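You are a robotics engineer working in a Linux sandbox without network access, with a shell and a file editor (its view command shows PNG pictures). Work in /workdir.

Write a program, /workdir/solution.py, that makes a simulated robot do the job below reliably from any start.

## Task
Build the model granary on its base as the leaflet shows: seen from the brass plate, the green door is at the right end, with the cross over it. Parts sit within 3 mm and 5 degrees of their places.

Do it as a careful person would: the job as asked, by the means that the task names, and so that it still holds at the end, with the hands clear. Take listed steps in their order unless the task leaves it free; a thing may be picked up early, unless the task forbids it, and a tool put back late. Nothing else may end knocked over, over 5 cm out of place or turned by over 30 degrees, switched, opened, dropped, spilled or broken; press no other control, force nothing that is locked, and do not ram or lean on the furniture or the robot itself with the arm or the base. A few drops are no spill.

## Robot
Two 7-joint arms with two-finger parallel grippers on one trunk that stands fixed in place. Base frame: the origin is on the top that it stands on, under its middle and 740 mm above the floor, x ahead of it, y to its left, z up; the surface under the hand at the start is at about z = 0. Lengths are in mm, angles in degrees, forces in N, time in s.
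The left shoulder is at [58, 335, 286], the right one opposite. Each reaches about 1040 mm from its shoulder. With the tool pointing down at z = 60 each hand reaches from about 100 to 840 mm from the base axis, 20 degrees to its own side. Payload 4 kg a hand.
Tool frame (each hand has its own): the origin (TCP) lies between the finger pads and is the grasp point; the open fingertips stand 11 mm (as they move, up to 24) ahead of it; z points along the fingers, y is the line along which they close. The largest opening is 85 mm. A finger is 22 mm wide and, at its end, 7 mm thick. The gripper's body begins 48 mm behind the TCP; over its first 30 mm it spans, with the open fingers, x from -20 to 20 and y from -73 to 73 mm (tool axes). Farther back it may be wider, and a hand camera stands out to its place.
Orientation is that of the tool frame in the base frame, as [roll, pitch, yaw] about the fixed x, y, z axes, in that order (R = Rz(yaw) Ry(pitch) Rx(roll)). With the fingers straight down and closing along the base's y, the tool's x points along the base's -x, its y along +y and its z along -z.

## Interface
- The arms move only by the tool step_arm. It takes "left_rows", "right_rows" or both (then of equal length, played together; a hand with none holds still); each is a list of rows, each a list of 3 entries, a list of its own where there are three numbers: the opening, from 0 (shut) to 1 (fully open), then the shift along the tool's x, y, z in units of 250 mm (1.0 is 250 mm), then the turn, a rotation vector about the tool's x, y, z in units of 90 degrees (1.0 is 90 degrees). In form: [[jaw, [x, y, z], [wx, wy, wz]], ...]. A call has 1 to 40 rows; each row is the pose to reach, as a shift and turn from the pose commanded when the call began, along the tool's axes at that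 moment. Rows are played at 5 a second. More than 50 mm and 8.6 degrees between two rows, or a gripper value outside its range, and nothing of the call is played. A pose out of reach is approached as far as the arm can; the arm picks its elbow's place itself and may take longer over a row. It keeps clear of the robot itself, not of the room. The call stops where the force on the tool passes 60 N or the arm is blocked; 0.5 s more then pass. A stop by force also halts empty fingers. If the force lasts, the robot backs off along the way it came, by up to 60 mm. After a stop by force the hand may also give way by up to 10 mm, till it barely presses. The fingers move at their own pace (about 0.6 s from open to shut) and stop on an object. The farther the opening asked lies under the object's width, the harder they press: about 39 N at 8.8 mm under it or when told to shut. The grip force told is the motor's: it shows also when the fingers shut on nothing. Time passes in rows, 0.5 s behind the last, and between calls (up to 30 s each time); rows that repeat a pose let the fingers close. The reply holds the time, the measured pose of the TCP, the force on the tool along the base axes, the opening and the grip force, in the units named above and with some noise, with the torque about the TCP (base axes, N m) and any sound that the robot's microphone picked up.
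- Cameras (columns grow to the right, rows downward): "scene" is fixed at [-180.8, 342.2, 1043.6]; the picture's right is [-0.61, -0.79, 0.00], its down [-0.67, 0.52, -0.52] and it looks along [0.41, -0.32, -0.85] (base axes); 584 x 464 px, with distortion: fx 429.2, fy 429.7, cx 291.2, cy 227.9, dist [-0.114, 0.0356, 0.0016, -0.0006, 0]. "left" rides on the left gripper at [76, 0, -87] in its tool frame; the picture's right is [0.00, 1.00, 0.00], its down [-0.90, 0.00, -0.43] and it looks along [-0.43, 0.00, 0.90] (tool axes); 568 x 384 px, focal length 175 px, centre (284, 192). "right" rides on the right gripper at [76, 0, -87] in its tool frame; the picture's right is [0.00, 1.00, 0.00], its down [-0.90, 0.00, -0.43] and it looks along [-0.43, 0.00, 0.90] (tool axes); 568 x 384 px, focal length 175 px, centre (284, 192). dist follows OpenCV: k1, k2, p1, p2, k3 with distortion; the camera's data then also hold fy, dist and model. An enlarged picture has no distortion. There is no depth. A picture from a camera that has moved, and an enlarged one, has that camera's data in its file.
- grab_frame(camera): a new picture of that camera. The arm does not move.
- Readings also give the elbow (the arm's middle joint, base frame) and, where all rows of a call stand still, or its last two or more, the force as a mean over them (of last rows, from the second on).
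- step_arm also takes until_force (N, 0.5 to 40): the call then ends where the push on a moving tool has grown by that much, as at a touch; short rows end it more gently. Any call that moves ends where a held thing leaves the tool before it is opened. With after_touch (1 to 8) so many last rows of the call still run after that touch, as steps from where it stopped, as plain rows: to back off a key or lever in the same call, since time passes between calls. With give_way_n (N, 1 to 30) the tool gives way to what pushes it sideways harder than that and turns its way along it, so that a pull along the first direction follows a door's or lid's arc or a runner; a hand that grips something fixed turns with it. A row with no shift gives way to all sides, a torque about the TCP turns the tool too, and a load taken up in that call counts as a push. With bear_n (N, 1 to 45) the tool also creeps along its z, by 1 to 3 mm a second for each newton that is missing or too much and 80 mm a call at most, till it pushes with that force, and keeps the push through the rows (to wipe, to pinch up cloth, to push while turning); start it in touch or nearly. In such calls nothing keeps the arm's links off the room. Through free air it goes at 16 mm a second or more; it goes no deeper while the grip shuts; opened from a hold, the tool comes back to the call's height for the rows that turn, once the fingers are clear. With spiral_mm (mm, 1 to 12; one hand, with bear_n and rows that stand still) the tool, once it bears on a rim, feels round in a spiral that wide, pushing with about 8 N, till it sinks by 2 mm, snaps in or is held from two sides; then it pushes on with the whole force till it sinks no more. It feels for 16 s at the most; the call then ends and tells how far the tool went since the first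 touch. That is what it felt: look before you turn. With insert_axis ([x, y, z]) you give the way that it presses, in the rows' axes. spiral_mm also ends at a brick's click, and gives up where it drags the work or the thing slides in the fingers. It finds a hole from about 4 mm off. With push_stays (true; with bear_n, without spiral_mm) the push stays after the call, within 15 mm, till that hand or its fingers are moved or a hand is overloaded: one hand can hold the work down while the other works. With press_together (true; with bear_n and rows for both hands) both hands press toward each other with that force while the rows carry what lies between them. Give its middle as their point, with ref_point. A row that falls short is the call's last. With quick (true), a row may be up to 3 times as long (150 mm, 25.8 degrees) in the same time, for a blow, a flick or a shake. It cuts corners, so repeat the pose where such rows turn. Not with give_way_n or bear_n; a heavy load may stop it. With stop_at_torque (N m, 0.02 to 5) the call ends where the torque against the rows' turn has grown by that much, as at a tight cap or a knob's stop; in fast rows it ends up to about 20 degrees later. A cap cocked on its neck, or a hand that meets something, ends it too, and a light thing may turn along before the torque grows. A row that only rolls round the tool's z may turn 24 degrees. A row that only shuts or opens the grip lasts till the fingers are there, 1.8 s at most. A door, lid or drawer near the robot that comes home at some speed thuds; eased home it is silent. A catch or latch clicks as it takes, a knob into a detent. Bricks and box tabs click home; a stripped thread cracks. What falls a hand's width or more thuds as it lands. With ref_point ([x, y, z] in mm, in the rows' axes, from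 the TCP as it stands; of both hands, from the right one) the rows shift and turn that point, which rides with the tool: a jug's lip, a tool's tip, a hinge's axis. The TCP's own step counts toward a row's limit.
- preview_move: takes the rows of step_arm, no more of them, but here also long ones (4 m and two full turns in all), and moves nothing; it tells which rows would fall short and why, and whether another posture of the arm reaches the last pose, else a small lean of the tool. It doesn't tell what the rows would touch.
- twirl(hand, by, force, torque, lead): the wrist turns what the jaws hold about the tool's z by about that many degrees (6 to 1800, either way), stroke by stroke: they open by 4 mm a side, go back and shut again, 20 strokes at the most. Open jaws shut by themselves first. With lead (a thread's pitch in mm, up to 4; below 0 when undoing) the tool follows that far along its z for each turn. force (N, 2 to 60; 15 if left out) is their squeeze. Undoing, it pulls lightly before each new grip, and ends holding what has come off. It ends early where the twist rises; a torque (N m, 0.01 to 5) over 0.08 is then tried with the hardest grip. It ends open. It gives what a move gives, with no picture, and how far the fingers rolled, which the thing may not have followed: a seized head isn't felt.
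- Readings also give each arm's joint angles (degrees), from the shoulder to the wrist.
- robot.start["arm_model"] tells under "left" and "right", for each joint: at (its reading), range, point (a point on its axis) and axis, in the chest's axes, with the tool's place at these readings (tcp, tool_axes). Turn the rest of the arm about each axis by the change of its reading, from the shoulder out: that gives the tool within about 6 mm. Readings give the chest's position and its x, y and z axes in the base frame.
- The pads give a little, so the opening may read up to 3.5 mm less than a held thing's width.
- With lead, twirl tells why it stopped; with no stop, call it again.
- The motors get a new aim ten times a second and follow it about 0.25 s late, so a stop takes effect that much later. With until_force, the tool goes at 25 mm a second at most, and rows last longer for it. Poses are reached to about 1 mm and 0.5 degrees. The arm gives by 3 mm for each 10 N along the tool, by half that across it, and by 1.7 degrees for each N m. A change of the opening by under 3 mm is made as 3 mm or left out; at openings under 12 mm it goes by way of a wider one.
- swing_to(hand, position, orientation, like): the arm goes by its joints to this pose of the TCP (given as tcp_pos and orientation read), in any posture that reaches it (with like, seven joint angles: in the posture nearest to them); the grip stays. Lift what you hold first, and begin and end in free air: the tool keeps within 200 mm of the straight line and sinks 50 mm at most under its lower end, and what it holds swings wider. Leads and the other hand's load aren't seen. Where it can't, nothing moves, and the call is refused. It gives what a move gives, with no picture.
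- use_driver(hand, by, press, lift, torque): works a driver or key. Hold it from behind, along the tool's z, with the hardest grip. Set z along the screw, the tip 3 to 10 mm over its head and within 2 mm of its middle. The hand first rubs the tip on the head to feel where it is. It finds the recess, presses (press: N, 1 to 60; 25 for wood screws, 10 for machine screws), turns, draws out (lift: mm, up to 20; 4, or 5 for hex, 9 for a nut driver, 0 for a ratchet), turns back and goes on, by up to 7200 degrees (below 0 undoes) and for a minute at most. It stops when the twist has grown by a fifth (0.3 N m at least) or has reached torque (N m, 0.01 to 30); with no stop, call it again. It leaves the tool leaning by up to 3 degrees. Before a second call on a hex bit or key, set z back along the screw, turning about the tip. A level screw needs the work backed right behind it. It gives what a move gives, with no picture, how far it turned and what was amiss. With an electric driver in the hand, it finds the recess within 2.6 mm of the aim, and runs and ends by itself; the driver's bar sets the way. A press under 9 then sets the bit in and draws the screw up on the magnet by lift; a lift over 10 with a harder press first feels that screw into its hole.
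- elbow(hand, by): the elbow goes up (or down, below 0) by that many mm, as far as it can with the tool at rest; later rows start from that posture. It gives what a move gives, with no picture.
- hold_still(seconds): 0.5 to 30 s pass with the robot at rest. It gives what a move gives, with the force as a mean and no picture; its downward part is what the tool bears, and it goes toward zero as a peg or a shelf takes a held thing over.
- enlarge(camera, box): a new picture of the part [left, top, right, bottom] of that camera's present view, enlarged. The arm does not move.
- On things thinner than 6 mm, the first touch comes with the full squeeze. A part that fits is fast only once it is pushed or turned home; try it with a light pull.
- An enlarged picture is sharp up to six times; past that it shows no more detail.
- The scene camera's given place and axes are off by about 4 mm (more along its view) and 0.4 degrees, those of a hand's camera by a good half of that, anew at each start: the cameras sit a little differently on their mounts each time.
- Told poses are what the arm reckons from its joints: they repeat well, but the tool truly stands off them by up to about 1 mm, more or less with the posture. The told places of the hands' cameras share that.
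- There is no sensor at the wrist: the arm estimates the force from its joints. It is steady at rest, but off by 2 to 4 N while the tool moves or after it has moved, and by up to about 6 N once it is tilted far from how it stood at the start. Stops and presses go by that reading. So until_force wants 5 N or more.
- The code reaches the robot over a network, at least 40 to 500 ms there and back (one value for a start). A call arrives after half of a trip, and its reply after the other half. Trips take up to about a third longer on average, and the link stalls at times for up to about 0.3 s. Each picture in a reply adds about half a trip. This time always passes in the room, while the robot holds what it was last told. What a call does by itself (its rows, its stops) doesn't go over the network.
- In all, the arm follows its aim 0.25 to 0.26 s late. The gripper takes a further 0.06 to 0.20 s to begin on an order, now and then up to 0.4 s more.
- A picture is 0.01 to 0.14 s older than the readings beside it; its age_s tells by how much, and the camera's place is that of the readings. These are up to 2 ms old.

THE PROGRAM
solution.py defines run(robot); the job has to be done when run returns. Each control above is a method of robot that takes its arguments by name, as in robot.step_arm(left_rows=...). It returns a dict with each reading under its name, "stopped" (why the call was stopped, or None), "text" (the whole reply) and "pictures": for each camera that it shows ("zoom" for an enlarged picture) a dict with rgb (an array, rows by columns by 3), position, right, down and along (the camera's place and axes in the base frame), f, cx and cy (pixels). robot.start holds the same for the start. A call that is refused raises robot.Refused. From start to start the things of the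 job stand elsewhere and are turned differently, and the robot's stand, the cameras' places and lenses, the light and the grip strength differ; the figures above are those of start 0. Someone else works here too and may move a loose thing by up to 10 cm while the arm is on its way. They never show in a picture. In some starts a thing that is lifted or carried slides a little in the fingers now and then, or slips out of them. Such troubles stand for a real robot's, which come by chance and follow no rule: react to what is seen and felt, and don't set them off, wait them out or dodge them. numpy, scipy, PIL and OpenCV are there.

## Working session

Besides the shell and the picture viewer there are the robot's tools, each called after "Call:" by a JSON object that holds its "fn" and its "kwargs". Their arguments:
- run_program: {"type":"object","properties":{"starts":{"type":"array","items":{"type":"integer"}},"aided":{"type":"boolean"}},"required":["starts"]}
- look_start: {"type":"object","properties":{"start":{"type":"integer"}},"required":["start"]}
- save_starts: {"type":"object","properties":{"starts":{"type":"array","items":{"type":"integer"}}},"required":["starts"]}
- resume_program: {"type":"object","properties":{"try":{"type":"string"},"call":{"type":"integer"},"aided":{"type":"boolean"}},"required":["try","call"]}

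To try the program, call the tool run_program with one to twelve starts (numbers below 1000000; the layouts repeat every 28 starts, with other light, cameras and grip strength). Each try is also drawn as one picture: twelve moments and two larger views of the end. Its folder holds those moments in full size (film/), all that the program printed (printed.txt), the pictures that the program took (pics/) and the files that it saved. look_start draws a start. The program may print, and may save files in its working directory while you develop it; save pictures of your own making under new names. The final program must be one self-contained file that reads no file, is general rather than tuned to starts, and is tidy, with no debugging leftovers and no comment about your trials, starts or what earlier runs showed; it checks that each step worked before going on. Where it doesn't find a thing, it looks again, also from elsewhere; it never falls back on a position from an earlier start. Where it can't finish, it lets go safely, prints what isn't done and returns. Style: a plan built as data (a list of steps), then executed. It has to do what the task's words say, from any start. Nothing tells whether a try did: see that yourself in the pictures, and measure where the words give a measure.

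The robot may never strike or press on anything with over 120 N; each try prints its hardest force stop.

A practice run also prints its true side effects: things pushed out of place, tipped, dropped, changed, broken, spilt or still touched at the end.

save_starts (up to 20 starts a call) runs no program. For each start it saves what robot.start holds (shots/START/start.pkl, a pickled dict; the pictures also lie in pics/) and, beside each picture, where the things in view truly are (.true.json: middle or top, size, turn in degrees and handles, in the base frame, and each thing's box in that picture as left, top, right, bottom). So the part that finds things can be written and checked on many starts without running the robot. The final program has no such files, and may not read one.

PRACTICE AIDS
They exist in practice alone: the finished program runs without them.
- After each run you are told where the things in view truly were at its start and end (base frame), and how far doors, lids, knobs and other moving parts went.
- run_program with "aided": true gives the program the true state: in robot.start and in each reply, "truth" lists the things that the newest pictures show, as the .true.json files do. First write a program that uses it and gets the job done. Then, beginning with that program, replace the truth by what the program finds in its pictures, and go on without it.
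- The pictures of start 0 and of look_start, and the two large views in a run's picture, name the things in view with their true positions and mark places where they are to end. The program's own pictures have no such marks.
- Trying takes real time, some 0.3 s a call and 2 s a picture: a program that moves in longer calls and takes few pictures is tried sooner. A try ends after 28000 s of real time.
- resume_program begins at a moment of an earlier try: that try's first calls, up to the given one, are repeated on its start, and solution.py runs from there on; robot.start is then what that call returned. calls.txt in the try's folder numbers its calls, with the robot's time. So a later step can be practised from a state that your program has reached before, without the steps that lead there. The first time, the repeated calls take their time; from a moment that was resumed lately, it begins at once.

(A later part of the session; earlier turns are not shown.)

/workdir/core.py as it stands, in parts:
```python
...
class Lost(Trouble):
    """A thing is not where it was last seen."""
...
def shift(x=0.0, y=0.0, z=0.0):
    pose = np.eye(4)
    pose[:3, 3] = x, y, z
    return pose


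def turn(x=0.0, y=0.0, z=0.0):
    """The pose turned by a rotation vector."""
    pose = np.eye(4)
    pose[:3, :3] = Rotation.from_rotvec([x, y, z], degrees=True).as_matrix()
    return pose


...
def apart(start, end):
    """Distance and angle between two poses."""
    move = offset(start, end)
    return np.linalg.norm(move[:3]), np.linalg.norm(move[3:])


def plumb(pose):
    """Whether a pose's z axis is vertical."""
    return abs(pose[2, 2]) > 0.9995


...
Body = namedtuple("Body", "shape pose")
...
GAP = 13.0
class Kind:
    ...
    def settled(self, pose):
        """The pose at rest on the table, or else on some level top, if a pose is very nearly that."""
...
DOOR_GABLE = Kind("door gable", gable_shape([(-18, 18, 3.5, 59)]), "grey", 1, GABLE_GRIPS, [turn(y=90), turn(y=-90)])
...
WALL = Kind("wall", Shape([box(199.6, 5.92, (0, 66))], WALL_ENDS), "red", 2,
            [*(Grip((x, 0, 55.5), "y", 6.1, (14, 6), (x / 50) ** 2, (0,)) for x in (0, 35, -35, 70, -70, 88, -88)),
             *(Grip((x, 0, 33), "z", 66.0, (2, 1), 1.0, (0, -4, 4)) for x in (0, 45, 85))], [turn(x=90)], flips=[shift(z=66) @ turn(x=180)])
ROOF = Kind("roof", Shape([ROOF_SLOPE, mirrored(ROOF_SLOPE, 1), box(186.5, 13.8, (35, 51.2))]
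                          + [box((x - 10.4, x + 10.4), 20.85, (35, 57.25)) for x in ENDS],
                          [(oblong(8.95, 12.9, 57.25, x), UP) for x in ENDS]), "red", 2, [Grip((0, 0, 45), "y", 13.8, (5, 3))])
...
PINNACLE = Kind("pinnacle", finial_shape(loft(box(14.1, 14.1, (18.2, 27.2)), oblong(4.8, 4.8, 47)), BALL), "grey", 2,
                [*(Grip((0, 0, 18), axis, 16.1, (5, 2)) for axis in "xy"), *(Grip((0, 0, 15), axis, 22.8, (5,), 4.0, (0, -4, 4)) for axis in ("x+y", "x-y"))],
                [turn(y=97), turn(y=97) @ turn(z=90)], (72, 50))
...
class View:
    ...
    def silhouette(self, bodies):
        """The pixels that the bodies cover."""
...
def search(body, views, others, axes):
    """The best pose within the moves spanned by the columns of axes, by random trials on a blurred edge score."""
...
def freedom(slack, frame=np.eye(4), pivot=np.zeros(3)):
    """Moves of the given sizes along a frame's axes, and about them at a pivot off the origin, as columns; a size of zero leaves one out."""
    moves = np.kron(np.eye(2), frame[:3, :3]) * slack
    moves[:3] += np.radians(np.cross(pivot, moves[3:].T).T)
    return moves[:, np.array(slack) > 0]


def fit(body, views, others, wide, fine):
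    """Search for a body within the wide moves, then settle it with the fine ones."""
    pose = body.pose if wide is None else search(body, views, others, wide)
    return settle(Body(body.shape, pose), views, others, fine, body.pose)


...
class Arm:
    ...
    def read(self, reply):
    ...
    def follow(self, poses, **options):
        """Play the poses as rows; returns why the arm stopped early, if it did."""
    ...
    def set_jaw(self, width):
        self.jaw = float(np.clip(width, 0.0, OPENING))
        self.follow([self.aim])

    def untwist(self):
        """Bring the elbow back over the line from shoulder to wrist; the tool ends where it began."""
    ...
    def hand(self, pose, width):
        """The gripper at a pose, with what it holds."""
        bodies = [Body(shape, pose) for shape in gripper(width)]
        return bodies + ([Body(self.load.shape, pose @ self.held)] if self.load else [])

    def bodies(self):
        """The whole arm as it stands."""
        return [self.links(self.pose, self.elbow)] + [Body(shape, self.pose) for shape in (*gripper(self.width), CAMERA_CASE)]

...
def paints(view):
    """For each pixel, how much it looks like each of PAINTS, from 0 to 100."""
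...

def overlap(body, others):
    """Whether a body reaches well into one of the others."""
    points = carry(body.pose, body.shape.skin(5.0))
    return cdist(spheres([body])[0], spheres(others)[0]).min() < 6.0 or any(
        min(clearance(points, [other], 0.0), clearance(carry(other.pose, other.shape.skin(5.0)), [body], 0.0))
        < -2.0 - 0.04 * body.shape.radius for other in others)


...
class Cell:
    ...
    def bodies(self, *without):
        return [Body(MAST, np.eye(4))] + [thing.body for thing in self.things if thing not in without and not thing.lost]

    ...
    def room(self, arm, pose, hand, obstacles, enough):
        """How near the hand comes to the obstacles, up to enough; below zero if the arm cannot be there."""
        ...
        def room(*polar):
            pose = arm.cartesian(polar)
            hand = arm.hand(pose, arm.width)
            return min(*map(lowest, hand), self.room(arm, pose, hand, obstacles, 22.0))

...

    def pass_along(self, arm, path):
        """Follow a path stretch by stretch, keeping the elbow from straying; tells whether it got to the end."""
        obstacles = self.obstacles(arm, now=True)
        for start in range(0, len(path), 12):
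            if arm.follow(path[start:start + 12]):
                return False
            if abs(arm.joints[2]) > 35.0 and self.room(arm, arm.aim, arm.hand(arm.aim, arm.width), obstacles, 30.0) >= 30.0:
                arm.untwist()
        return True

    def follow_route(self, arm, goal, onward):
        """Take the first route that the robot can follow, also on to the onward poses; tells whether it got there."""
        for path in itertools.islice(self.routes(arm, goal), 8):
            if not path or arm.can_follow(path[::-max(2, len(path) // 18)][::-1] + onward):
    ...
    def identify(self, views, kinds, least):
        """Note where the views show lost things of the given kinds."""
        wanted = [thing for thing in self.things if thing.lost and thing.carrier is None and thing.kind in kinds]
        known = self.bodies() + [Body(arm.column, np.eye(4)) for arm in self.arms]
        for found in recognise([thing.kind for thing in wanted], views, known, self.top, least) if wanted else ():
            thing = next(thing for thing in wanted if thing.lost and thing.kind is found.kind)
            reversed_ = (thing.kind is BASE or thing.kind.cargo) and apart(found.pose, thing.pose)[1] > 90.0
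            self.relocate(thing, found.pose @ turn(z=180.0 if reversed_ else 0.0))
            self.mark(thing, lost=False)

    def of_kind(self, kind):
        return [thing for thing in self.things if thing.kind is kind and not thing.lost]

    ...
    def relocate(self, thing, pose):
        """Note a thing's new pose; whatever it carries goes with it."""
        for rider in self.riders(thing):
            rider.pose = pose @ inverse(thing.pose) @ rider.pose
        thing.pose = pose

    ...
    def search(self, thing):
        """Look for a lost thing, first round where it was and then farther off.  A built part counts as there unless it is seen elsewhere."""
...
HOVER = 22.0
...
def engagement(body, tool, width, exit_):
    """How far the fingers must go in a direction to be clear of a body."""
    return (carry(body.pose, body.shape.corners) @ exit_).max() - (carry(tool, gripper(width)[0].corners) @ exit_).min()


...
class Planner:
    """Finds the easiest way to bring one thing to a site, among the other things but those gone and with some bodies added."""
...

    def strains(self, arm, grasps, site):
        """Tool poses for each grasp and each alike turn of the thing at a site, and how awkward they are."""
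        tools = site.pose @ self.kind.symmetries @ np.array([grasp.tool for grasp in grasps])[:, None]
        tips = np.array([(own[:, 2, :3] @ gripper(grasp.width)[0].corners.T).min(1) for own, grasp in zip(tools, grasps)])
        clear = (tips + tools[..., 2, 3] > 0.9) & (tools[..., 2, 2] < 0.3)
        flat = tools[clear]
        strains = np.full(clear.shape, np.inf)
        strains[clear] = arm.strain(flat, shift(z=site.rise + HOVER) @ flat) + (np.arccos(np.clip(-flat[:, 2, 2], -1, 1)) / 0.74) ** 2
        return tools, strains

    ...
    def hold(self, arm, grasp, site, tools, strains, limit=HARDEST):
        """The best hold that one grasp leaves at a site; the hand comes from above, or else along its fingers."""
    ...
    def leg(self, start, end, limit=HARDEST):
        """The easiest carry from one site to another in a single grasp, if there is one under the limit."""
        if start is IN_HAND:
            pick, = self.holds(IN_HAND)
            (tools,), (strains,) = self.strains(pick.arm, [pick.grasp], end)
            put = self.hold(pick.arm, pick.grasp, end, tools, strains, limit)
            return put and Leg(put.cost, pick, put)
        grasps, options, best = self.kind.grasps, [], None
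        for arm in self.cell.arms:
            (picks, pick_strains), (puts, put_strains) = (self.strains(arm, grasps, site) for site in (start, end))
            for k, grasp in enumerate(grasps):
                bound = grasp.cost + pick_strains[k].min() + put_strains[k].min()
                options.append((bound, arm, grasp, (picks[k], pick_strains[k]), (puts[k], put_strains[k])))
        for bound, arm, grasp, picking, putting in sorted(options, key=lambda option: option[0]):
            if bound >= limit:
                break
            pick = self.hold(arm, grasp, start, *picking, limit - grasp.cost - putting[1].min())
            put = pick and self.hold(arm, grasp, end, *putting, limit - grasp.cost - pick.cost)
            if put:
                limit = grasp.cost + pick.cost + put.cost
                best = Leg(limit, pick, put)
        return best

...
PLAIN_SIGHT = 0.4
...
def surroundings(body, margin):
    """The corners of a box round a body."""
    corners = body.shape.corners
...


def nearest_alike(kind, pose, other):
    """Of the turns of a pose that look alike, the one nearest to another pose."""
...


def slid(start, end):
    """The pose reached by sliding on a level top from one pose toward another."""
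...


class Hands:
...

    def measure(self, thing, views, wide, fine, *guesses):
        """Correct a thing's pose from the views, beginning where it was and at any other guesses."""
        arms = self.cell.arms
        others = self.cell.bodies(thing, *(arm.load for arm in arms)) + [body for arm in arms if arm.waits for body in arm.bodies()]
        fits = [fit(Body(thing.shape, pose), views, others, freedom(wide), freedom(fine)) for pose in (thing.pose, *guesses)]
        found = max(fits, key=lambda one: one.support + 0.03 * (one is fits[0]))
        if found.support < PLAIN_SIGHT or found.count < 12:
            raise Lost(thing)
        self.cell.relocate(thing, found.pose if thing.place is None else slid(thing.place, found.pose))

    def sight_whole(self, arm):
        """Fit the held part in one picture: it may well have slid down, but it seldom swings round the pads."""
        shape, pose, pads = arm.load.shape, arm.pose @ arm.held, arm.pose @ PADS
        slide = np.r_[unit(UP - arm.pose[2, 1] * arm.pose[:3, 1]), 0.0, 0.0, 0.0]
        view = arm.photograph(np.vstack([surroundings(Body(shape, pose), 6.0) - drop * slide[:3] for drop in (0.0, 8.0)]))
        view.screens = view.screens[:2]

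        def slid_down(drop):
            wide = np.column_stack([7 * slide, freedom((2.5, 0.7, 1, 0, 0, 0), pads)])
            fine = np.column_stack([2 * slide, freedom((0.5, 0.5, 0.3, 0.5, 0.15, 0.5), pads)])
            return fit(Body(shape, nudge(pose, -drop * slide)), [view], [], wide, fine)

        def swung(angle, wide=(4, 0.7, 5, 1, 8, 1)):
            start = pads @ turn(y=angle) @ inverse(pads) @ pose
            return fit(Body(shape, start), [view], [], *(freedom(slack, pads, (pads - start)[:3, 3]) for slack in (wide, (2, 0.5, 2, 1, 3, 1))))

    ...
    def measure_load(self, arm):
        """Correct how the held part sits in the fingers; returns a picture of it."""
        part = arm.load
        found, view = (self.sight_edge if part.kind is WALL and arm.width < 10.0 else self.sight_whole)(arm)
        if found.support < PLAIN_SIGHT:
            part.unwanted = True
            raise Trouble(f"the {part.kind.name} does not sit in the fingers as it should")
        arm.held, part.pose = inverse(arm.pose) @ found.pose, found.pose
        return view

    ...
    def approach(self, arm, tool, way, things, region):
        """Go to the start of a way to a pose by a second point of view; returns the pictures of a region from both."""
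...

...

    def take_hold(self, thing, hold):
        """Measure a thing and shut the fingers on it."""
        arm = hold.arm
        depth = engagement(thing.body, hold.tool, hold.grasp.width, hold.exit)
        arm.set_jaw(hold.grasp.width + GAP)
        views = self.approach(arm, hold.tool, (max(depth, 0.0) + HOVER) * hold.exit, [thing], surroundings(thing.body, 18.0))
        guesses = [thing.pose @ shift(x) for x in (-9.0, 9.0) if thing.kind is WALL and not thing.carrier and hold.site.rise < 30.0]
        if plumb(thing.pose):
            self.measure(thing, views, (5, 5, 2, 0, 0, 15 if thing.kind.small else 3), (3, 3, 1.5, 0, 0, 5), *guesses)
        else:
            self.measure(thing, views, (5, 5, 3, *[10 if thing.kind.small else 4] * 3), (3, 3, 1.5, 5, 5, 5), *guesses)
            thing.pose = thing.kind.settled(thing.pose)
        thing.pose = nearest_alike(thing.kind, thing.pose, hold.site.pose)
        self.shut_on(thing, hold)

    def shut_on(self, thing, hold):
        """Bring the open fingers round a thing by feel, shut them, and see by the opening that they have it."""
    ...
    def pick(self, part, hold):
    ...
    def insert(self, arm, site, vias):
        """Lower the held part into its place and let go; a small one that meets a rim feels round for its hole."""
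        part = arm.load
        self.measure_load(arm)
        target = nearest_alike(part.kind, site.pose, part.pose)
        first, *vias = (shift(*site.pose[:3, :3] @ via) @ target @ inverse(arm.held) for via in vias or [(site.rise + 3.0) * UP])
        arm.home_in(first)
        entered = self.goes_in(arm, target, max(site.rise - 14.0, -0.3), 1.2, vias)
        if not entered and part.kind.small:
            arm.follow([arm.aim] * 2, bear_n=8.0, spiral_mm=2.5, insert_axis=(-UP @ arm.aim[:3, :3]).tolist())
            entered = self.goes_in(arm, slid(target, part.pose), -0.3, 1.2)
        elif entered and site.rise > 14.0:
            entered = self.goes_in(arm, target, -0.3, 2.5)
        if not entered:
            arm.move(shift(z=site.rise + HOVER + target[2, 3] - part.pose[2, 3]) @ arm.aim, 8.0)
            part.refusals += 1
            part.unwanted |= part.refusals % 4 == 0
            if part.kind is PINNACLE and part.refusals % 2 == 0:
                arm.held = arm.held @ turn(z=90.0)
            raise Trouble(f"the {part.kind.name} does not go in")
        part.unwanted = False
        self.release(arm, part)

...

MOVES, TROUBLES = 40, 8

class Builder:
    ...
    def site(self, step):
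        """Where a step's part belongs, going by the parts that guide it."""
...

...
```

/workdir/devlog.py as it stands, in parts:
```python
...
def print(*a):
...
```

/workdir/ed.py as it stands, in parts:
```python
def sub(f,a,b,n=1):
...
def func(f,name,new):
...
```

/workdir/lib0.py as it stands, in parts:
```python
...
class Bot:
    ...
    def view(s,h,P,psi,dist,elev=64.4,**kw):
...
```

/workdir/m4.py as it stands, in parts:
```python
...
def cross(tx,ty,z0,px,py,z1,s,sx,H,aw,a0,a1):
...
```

```bash
cd /workdir && for a in 54:328 51:157 54:221 50:125; do ./lg.sh 035_start${a%:*} ${a#*:} ${a#*:} | head -1; done; for r in runs/02[3-7]_*; do for n in $(grep -a "does not sit in" $r/log.txt | sed 's/^.\([0-9]*\) .*/\1/'); do echo -n "${r#runs/} "; ./lg.sh ${r#runs/} $n $((n+3)) | grep -E "load|SLIP" | cut -c1-90 | tr '\n' ' '; echo; done; done
```

```text
328 fit#112 load pillar [0 -0.1 0.2 0 0 0.1] su 0.31 n 156 .23 .12 .39 .36 .33 .46 .22 .19
157 fit#39 load pillar [-0.5 0.1 0.6 -0.1 0 0] su 0.39 n 149 .39 .03 .45 .44 .29 .20 .22 .16
221 fit#83 load pillar [0.2 -0.1 2 0 0.1 0] su 0.10 n 112 .08 .11 .13 .10 .10 .07 .10 .08
125 fit#23 load pillar [-0.3 0.2 -5.9 0 -0.1 0] su 0.32 n 124 .37 .20 .35 .40 .30 .36 .22 .35
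027_start0 187 fit#43 load pillar [0 0 -1 0 0 0] su 0.11 n 126 .20 .13 .17 .29 189 SLIP pillar at [158.9 -127.5 29.3] width 10.4 
027_start11 269 fit#63 load pillar [0 -0.2 -0.6 0 0 -0.2] su 0.34 n 142 .26 .14 .42 .40 272 fit#68 load pillar [0.2 -0.3 0.1 0 0 -0.1] su 0.33 n 142 .22 .09 .39 .39 
027_start11 338 fit#88 load pillar [-0.1 0.2 2.9 0 0 0.1] su 0.28 n 123 .38 .39 .34 .34 
027_start11 816 fit#274 load plain gable [0 -0.3 -0.2 0.5 -0.1 0] su 0.26 n 173 .32 .35 .29 .32 
027_start6 825 fit#340 load wall [-0.2 -0.4 0.7 0 0 -0.4] su 0.30 n 266 .30 .30 
027_start6 851 fit#347 load wall [0.7 -0.9 -1 0 0 -0.2] su 0.27 n 268 .17 .31 
027_start6 877 fit#354 load wall [0.1 -0.7 0.2 0 0 -0.2] su 0.28 n 267 .28 .31 
```

```bash
cd /workdir && python3 - <<'E'
from ed import *
func('k','measure','''
    def measure(self, thing, views, wide, fine, *guesses):
        """Correct a thing's pose from the views, beginning where it was and at any other guesses."""
        arms = self.cell.arms
        others = self.cell.bodies(thing, *(arm.load for arm in arms)) + [body for arm in arms if arm.waits for body in arm.bodies()]
        fits = [fit(Body(thing.shape, pose), views, others, freedom(wide), freedom(fine)) for pose in (thing.pose, *guesses)]
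        found = max(fits, key=lambda one: one.support + 0.03 * (one is fits[0]))
        doubt = bareness(Body(thing.shape, found.pose), views, [gable.body for gable in self.cell.of_kind(DOOR_GABLE)])
        if found.support - doubt < PLAIN_SIGHT or found.count < 12:
            raise Lost(thing)
        self.cell.relocate(thing, found.pose if thing.place is None else slid(thing.place, found.pose))

    def measure_loose(self, thing, views):
        """Measure a thing that is to be taken.  Slats and tiles are easily mistaken for ends, so a wall goes by its rack if it can."""
        steps = (-12, -6, 6, 12) if thing.kind in (WALL, ROOF) and Planner(self.cell, thing).rise < 30.0 else ()
        guesses = [thing.pose @ shift(x) for x in steps]
        if thing.kind is WALL and thing.carrier:
            self.measure_loose(thing.carrier, views)
            self.measure(thing, views, (1.2, 1.2, 1.5, 0, 0, 0.5), (1, 1, 1.5, 0, 0, 1))
        elif plumb(thing.pose):
            self.measure(thing, views, (5, 5, 2, 0, 0, 15 if thing.kind.small else 3), (3, 3, 1.5, 0, 0, 5), *guesses)
        else:
            self.measure(thing, views, (5, 5, 3, *[10 if thing.kind.small else 4] * 3), (3, 3, 1.5, 5, 5, 5), *guesses)
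            thing.pose = thing.kind.settled(thing.pose)
''')
func('k','take_hold','''
    def take_hold(self, thing, hold):
        """Measure a thing and shut the fingers on it."""
        arm = hold.arm
        depth = engagement(thing.body, hold.tool, hold.grasp.width, hold.exit)
        arm.set_jaw(hold.grasp.width + GAP)
        views = self.approach(arm, hold.tool, (max(depth, 0.0) + HOVER) * hold.exit, [thing], surroundings(thing.body, 18.0))
        self.measure_loose(thing, views, hold.site.rise < 30.0)
        thing.pose = nearest_alike(thing.kind, thing.pose, hold.site.pose)
        self.shut_on(thing, hold)
''')
sub('k','def measure_loose(self, thing, views):','def measure_loose(self, thing, views, ends_free=True):')
sub('k','and Planner(self.cell, thing).rise < 30.0 else ()','and ends_free else ()')
sub('k','''        if found.support < PLAIN_SIGHT:
            part.unwanted = True''','''        as_expected = apart(found.pose, arm.pose @ arm.held)[0] < 1.5
        if found.support + 0.1 * as_expected < PLAIN_SIGHT:
            part.unwanted = True''')
sub('k','part.unwanted |= part.refusals % 4 == 0','part.unwanted |= part.refusals % (4 if part.kind is PINNACLE else 2) == 0')
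sub('g','''def overlap(body, others):''','''def bareness(body, views, greens):
    """What share of a body's outline the views fill with bare table, apart from some bodies that have its colour."""
    insides = [ndimage.binary_erosion(view.silhouette([body])) & ~view.silhouette(view.screens + greens) for view in views]
    return sum(paints(view)[inside, 0].sum() for view, inside in zip(views, insides)) / (100.0 * sum(map(np.sum, insides)) + 1e4)


def overlap(body, others):''')
sub('l','MOVES, TROUBLES = 40, 8','MOVES, TROUBLES = 60, 14')
sub('c','(14, 6), (x / 50) ** 2, (0,)) for x in (0, 35, -35, 70, -70, 88, -88))','(14, 6), abs(x) / 7, (0,)) for x in (0, 15, -15, 35, -35, 70, -70, 88, -88))')
sub('i','''    def strains(self, arm, grasps, site):
        """Tool poses for each grasp and each alike turn of the thing at a site, and how awkward they are."""''','''    def strains(self, arm, grasps, site, lowest_tip=0.9):
        """Tool poses for each grasp and each alike turn of the thing at a site, and how awkward they are."""''')
sub('i','tools[..., 2, 3] > 0.9)','tools[..., 2, 3] > lowest_tip)')
sub('i','self.strains(pick.arm, [pick.grasp], end)','self.strains(pick.arm, [pick.grasp], end, lowest_tip=-3.0)')
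func('h','pass_along','''
    def pass_along(self, arm, path):
        """Follow a path stretch by stretch, in short ones where it is awkward, keeping the elbow from straying; tells whether it got to the end."""
        obstacles = self.obstacles(arm, now=True)
        while path:
            easy = sum(1 for _ in itertools.takewhile(arm.bent, path[:12]))
            stretch, path = path[:max(easy, 2)], path[max(easy, 2):]
            if arm.follow(stretch):
                return False
            if abs(arm.joints[2]) > 35.0 and self.room(arm, arm.aim, arm.hand(arm.aim, arm.width), obstacles, 30.0) >= 30.0:
                arm.untwist()
        return True
''')
sub('h','''            self.relocate(thing, found.pose @ turn(z=180.0 if reversed_ else 0.0))''','''            self.relocate(thing, found.pose @ turn(z=180.0) if reversed_ else thing.kind.settled(found.pose))''')
E
python3 - <<'E'
import re,glob,numpy as np
rows=[]
for f in glob.glob('/workdir/runs/035_*/replies.txt')+glob.glob('/workdir/runs/027_*/replies.txt'):
    last={}
    for t in open(f).read().split('\n#'):
        for a in ('left','right'):
            g=lambda k: (m:=re.search(a+'_'+k+r': \[(.*?)\]',t)) and np.array(list(map(float,m.group(1).split(','))))
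            j=g('joint angles')
            if j is None: continue
            e=g('elbow'); p=g('tcp_pos'); o=g('orientation')
            from scipy.spatial.transform import Rotation as R
            w=p-R.from_euler('xyz',o,degrees=True).apply([0,0,300.]); s=np.array([60,330*(1 if a=='left' else -1),286]); n=np.cross([0,0,1],w-s); n/=np.linalg.norm(n); side=abs((e-s)@n)
            if a in last and side>170 and side-last[a][1]>60: rows.append((round(side),f.split('/')[3],t[:32].replace('\n',' '),round(last[a][1]),last[a][0].round().astype(int).tolist(),j.round().astype(int).tolist()))
            last[a]=(j,side)
print(len(rows))
for r in sorted(rows)[::-1][:22]: print(*r)
E
grep -n "^WRIST\|WRIST =" src/*.py
```

```text
12
296 035_start47 339 step_arm {'right_rows': 12}  39 [-36, 15, -20, 118, -66, 70, 161] [-35, 69, -86, 118, -35, 25, 174]
245 027_start8 881 step_arm {'right_rows': 9} t 74 [-10, 30, -26, 103, -56, 40, 153] [-39, 59, -73, 104, -4, 19, 175]
241 027_start9 583 step_arm {'left_rows': 7} ti 128 [-19, 40, -56, 66, 2, 82, 175] [-30, 73, -93, 82, 16, 61, 175]
238 027_start10 406 step_arm {'right_rows': 12}  5 [14, 6, 2, 118, -57, 53, 118] [-38, 46, -80, 119, -35, 16, 174]
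235 027_start4 243 step_arm {'right_rows': 12}  95 [-10, 50, -27, 88, -13, 65, 23] [-46, 65, -58, 113, -2, 40, 90]
233 027_start8 1046 step_arm {'left_rows': 12}  37 [-17, -6, 48, 102, -176, -82, 175] [101, -41, 69, 96, -142, -99, 152]
210 035_start50 887 step_arm {'right_rows': 9} t 55 [-4, 40, -16, 86, -36, 72, 171] [-16, 75, -79, 72, 13, 68, 175]
205 027_start3 223 step_arm {'left_rows': 11} t 64 [24, 29, -21, 120, -17, 27, 105] [-35, 69, -44, 114, -34, 44, 143]
184 027_start11 342 step_arm {'left_rows': 12} t 58 [33, 44, 19, 104, 8, 62, -63] [75, 63, 45, 112, 7, 56, -131]
183 035_start50 561 step_arm {'left_rows': 5} ti 57 [17, 19, -27, 121, -42, 13, -42] [-12, 36, -64, 126, -42, -13, -23]
177 027_start8 924 step_arm {'left_rows': 12} t 70 [55, 33, 30, 93, 5, 51, -123] [114, 30, 79, 128, 41, -4, -164]
175 035_start49 681 step_arm {'left_rows': 12} t 5 [-68, -3, 2, 101, 0, 82, 0] [-36, -29, -28, 114, -13, 91, -5]
src/b_grip.py:4:WRIST = 309.5
```

```bash
cd /workdir && ls && wc -l src/*.py && cat src/f_arm.py
```

```text
bak
build.sh
core.py
dev.py
devlog.py
devtail.py
dg.py
e1.py
e10.py
e11.py
e12.py
e13.py
e14.py
e15.py
e16.py
e2.py
e3.py
e4.py
e5.py
e6.py
e7.py
e8.py
e9.py
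ed.py
emb.py
ev.py
fake.py
geo.py
inj.py
lay
lay2
lg.sh
lib0.py
m1.py
m2.py
m3.py
m4.py
m5.py
map.py
mk.sh
mklay.py
mont.py
mountL0.pkl
mountR0.pkl
pics
reg.py
res.py
rf.py
rs.py
runs
rw.py
sf.py
shots
sim.py
solution.py
src
start0
t1.py
t10.py
t11.py
t12.py
t13.py
t14.py
t15.py
t16.py
t2.py
t20.py
t21.py
t3.py
t30.py
t31.py
t32.py
t33.py
t34.py
t35.py
t36.py
t37.py
t38.py
t39.py
t4.py
t40.py
t41.py
t42.py
t43.py
t44.py
t5.py
t50.py
t51.py
t52.py
t53.py
t54.py
t55.py
t56.py
t57.py
t6.py
t60.py
t61.py
t62.py
t63.py
t64.py
t65.py
t66.py
t7.py
t70.py
t71.py
t72.py
t73.py
t74.py
t75.py
t76.py
t77.py
t78.py
t79.py
t8.py
t80.py
t9.py
th.py
ts.py
v
   226 src/a_geom.py
    31 src/b_grip.py
   140 src/c_parts.py
   224 src/d_fit.py
    48 src/e_table.py
   213 src/f_arm.py
   254 src/g_find.py
   364 src/h_cell.py
   314 src/i_plan.py
    37 src/j_steps.py
   307 src/k_build.py
   201 src/l_run.py
  2359 total
# ---------------------------------------------------------------- one arm

UPPER_ARM, FOREARM, FULL_REACH = 421.0, 314.5, 728.0


def between(start, end, step):
    """Poses along the straight way from one pose to another, the last included."""
    move = offset(start, end)
    count = int(max(1, np.ceil(np.linalg.norm(move[:3]) / step), np.ceil(np.linalg.norm(move[3:]) / 7.0)))
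    return [nudge(start, move * k / count) for k in range(1, count + 1)]


class Arm:
    """Moves one hand, and takes its pictures."""

    def __init__(self, robot, name):
        self.robot, self.name = robot, name
        model = robot.start["arm_model"][name]
        self.shoulder = np.array([*model["point"][0][:2], model["point"][1][2]]) + robot.start["chest position"]
        self.side = np.sign(self.shoulder[1])
        self.column = Shape([loft(*(circle(98, z, *self.shoulder[:2], 12) for z in (0, 335)))])
        self.mount = np.eye(4)
        self.tint = self.load = self.held = self.grasp = None
        self.shunned, self.waits = [], False
        self.read(robot.start)
        self.aim, self.jaw = self.pose, min(self.width, OPENING)
        self.lens = inverse(self.pose) @ View(robot.start["pictures"][name]).told

    def read(self, reply):
        self.pose = shift(*reply[self.name + "_tcp_pos"])
        self.pose[:3, :3] = Rotation.from_euler("xyz", reply[self.name + "_orientation"], degrees=True).as_matrix()
        self.width = reply[self.name + "_gripper_width"]
        self.squeeze = reply[self.name + "_finger_force"]
        self.force = np.array(reply[self.name + "_ft_force"])
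        self.joints = np.array(reply[self.name + "_joint angles"])
        self.elbow = np.array(reply[self.name + "_elbow"])

    def rows(self, poses):
        rows, spin = [], np.zeros(3)
        for pose in poses:
            move = offset(np.eye(4), inverse(self.aim) @ pose)
            spin = min((move[3:] + 360.0 * k * unit(move[3:]) for k in (0, -1, 1)), key=lambda s: np.linalg.norm(s - spin))
            rows.append([self.jaw / OPENING, (move[:3] / 250).tolist(), (spin / 90).tolist()])
        return {self.name + "_rows": rows}

    def can_follow(self, poses):
        """Whether the robot's own preview finds the poses in reach and clear of itself."""
        try:
            reply = self.robot.preview_move(**self.rows(poses))
        except self.robot.Refused:
            return False
        return not any("short" in key for key in reply)

    def follow(self, poses, **options):
        """Play the poses as rows; returns why the arm stopped early, if it did."""
        while poses:
            count = next((k for k, pose in enumerate(poses[:40]) if apart(self.aim, pose)[1] > 120.0), 40)
            part, poses = poses[:count], poses[count:]
            reply = self.robot.step_arm(**self.rows(part), **options)
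            self.read(reply)
            distance, angle = apart(self.pose, part[-1])
            stopped = reply["stopped"] or ("fell short" if distance > 4.0 + 0.02 * apart(self.aim, self.pose)[0] or angle > 2.0 else None)
            self.aim = self.pose if stopped or distance > 4.0 or options.get("bear_n") else part[-1]
            self.watch_load(stopped)
            if stopped:
                return stopped
        return None

    def watch_load(self, stopped):
        """Keep up with where the held part is, and notice if it has gone."""
        if self.load:
            part = self.load
            part.pose = self.pose @ self.held
            if self.width < self.grasp.width - 4.5 or "left the tool" in (stopped or ""):
                self.load = None
                raise Lost(part, "slipped out of the fingers")

    def move(self, goal, step=40.0, **options):
        return self.follow(between(self.aim, goal, step), **options)

    def home_in(self, goal, step=8.0):
        """Move to a pose, and take up what the readings then show to be left."""
        for _ in range(5):
            self.move(goal, step)
            error = offset(self.pose, goal)
            if np.abs(error[:2] @ self.level_axes()).max() < 0.55 and np.abs(error[3:]).max() < 0.45:
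                return
            self.aim = self.pose

    def level_axes(self):
        """The line of closing and the one across it, on the table's plane."""
        return turn(z=bearing(self.pose[:, 1]))[:2, :2]

    def set_jaw(self, width):
        self.jaw = float(np.clip(width, 0.0, OPENING))
        self.follow([self.aim])

    def untwist(self):
        """Bring the elbow back over the line from shoulder to wrist; the tool ends where it began."""
        like = self.joints.copy()
        like[0], like[2] = -self.side * bearing(carry(self.aim, -WRIST * UP) - self.shoulder), 0.0
        angles = Rotation.from_matrix(self.aim[:3, :3]).as_euler("xyz", degrees=True)
        try:
            reply = self.robot.swing_to(hand=self.name, position=self.aim[:3, 3].tolist(), orientation=angles.tolist(), like=like.tolist())
        except self.robot.Refused:
            return
        self.read(reply)
        self.aim = self.pose if reply["stopped"] else self.aim
        self.watch_load(reply["stopped"])

    def polar(self, pose):
        """A pose about the shoulder: radius, azimuth, height, the tool's lean (two) and its spin from mid range."""
        reach = pose[:2, 3] - self.shoulder[:2]
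        local = turn(z=-bearing(reach)) @ pose
        axis = np.cross(-UP, local[:3, 2])
        lean = unit(axis) * np.degrees(np.arctan2(np.linalg.norm(axis), -local[2, 2]))
        spin = bearing((turn(*-lean) @ local)[:3, 0])
        return np.array([np.linalg.norm(reach), bearing(reach), pose[2, 3], lean[0], lean[1], spin])

    def cartesian(self, polar):
        radius, azimuth, height, lean_x, lean_y, spin = polar
        foot = shift(*self.shoulder[:2]) @ turn(z=azimuth) @ shift(radius, 0.0, height)
        return foot @ turn(lean_x, lean_y) @ turn(z=spin + 180.0) @ DOWN

    def polar_now(self):
        polar = self.polar(self.aim)
        wound = -self.side * (self.joints[6] + self.joints[4] * np.cos(np.radians(self.joints[5])))
        polar[5] = wound + wrap(polar[5] - wound)
        return polar

    def arc(self, start, end, rate=1.0):
        """Poses from one polar pose to another, so many to a row's length; the last is included."""
        change = end - start
        length = np.linalg.norm([change[0], np.radians(change[1]) * max(start[0], end[0]), change[2]])
        angle = np.linalg.norm(change[3:5]) + abs(change[5] + change[1]) + 0.3 * abs(change[1])
        count = int(np.ceil(rate * max(length / 42.0, angle / 7.5)))
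        return [self.cartesian(start + change * k / count) for k in range(1, count + 1)]

    def raised(self, polar, height):
        """The polar pose at another height, drawn in as far as the arm's reach asks."""
        polar = np.array([polar[0], polar[1], height, *polar[3:]])
        while polar[0] > 400.0 and np.linalg.norm(carry(self.cartesian(polar), -WRIST * UP) - self.shoulder) > FULL_REACH - 3.0:
            polar[0] -= 5.0
        return polar

    def postures(self, poses):
        """For tool poses: how awkward the best posture is (0 is easy, infinite is none), and where its elbow lies."""
        poses = np.asarray(poses)[:, None]
        tool = poses[..., :3, 2]
        reach = poses[..., :3, 3] - WRIST * tool - self.shoulder
        span = np.linalg.norm(reach, axis=-1, keepdims=True)
        ahead = reach / span
        side = unit(np.cross(UP, ahead))
        out = np.minimum((span ** 2 + UPPER_ARM ** 2 - FOREARM ** 2) / (2 * span), UPPER_ARM - 0.1)
        swivel = np.radians(np.arange(-60.0, 61.0, 10.0))[:, None]
        elbow = out * ahead + np.sqrt(UPPER_ARM ** 2 - out ** 2) * (np.cos(swivel) * np.cross(ahead, side) + np.sin(swivel) * side)
        fore = unit(reach - elbow)
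        hinge, wrist = unit(np.cross(elbow, fore)), unit(np.cross(fore, tool))
        cosines = [(hinge * wrist).sum(-1), (fore * tool).sum(-1), -(wrist * poses[..., :3, 1]).sum(-1)]
        roll, bend, spin = np.degrees(np.arccos(np.clip(cosines, -1, 1)))
        span = span[..., 0]
        cost = (swivel[:, 0] / 1.2) ** 2 + (roll / 120.0) ** 2
        for excess in ((20.0 - bend) / 15.0, (bend - 100.0) / 12.0, (spin - 135.0) / 25.0, (span - 700.0) / 28.0, (275.0 - span) / 23.0):
            cost += np.maximum(excess, 0.0) ** 2
        cost[(roll > 160.0) | (bend > 113.0) | (spin > 168.0) | (span < 252.0) | (span > FULL_REACH)] = np.inf
        return cost.min(1), self.shoulder + elbow[np.arange(len(cost)), cost.argmin(1)]

    def strain(self, poses, hovers):
        """How awkward it is to work at tool poses, coming from others."""
        strain = np.maximum(self.postures(poses)[0], self.postures(hovers)[0])
        strain += (np.maximum(-self.side * poses[:, 1, 3] - 40.0, 0.0) / 110.0) ** 2
        for shunned in self.shunned:
            near = np.linalg.norm(poses[:, :2, 3] - shunned[:2, 3], axis=1) < 70.0
            strain += near * np.where(np.einsum("kij,ij->k", poses[:, :3, :3], shunned[:3, :3]) > 2.9, 30.0, 6.0)
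        return strain

    def links(self, pose, elbow):
        """The arm from the table to the wrist."""
        pieces = [self.column.corners, strut(self.shoulder, elbow, 120), strut(elbow, carry(pose, -WRIST * UP), 110)]
        return Body(Shape(pieces), np.eye(4))

    def hand(self, pose, width):
        """The gripper at a pose, with what it holds."""
        bodies = [Body(shape, pose) for shape in gripper(width)]
        return bodies + ([Body(self.load.shape, pose @ self.held)] if self.load else [])

    def bodies(self):
        """The whole arm as it stands."""
        return [self.links(self.pose, self.elbow)] + [Body(shape, self.pose) for shape in (*gripper(self.width), CAMERA_CASE)]

    def view_from(self, pose):
        """A blank view with the tool at a pose, to tell what it would show."""
        axes = dict(zip(("right", "down", "along", "position"), (pose @ self.lens)[:3].T))
        blank = dict(axes, rgb=np.zeros((384, 568, 3), np.uint8), f=175.3, cx=284.0, cy=192.0)
        return View(blank, self.mount, self.hand(pose, self.width))

    def enlarge(self, box_):
        reply = self.robot.enlarge(camera=self.name, box=[float(side) for side in box_])
        view = View(reply["pictures"]["zoom"], self.mount)
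        self.pose = view.told @ inverse(self.lens)
        view.screens = self.hand(self.pose, self.width)
        view.tint = self.tint
        return view

    def photograph(self, points, margin=0.0):
        """A picture enlarged as far as it can be with the points, and a margin of pixels, in it."""
        whole = self.view_from(self.pose)
        pixels = np.clip(whole.project(points), 0, whole.size)
        half = whole.size / 2 * np.clip(((np.ptp(pixels, axis=0) + 2 * margin) / whole.size).max(), 1 / 6, 1.0)
        middle = np.clip((pixels.min(0) + pixels.max(0)) / 2, half, whole.size - half)
        return self.enlarge([*(middle - half), *(middle + half)])
```

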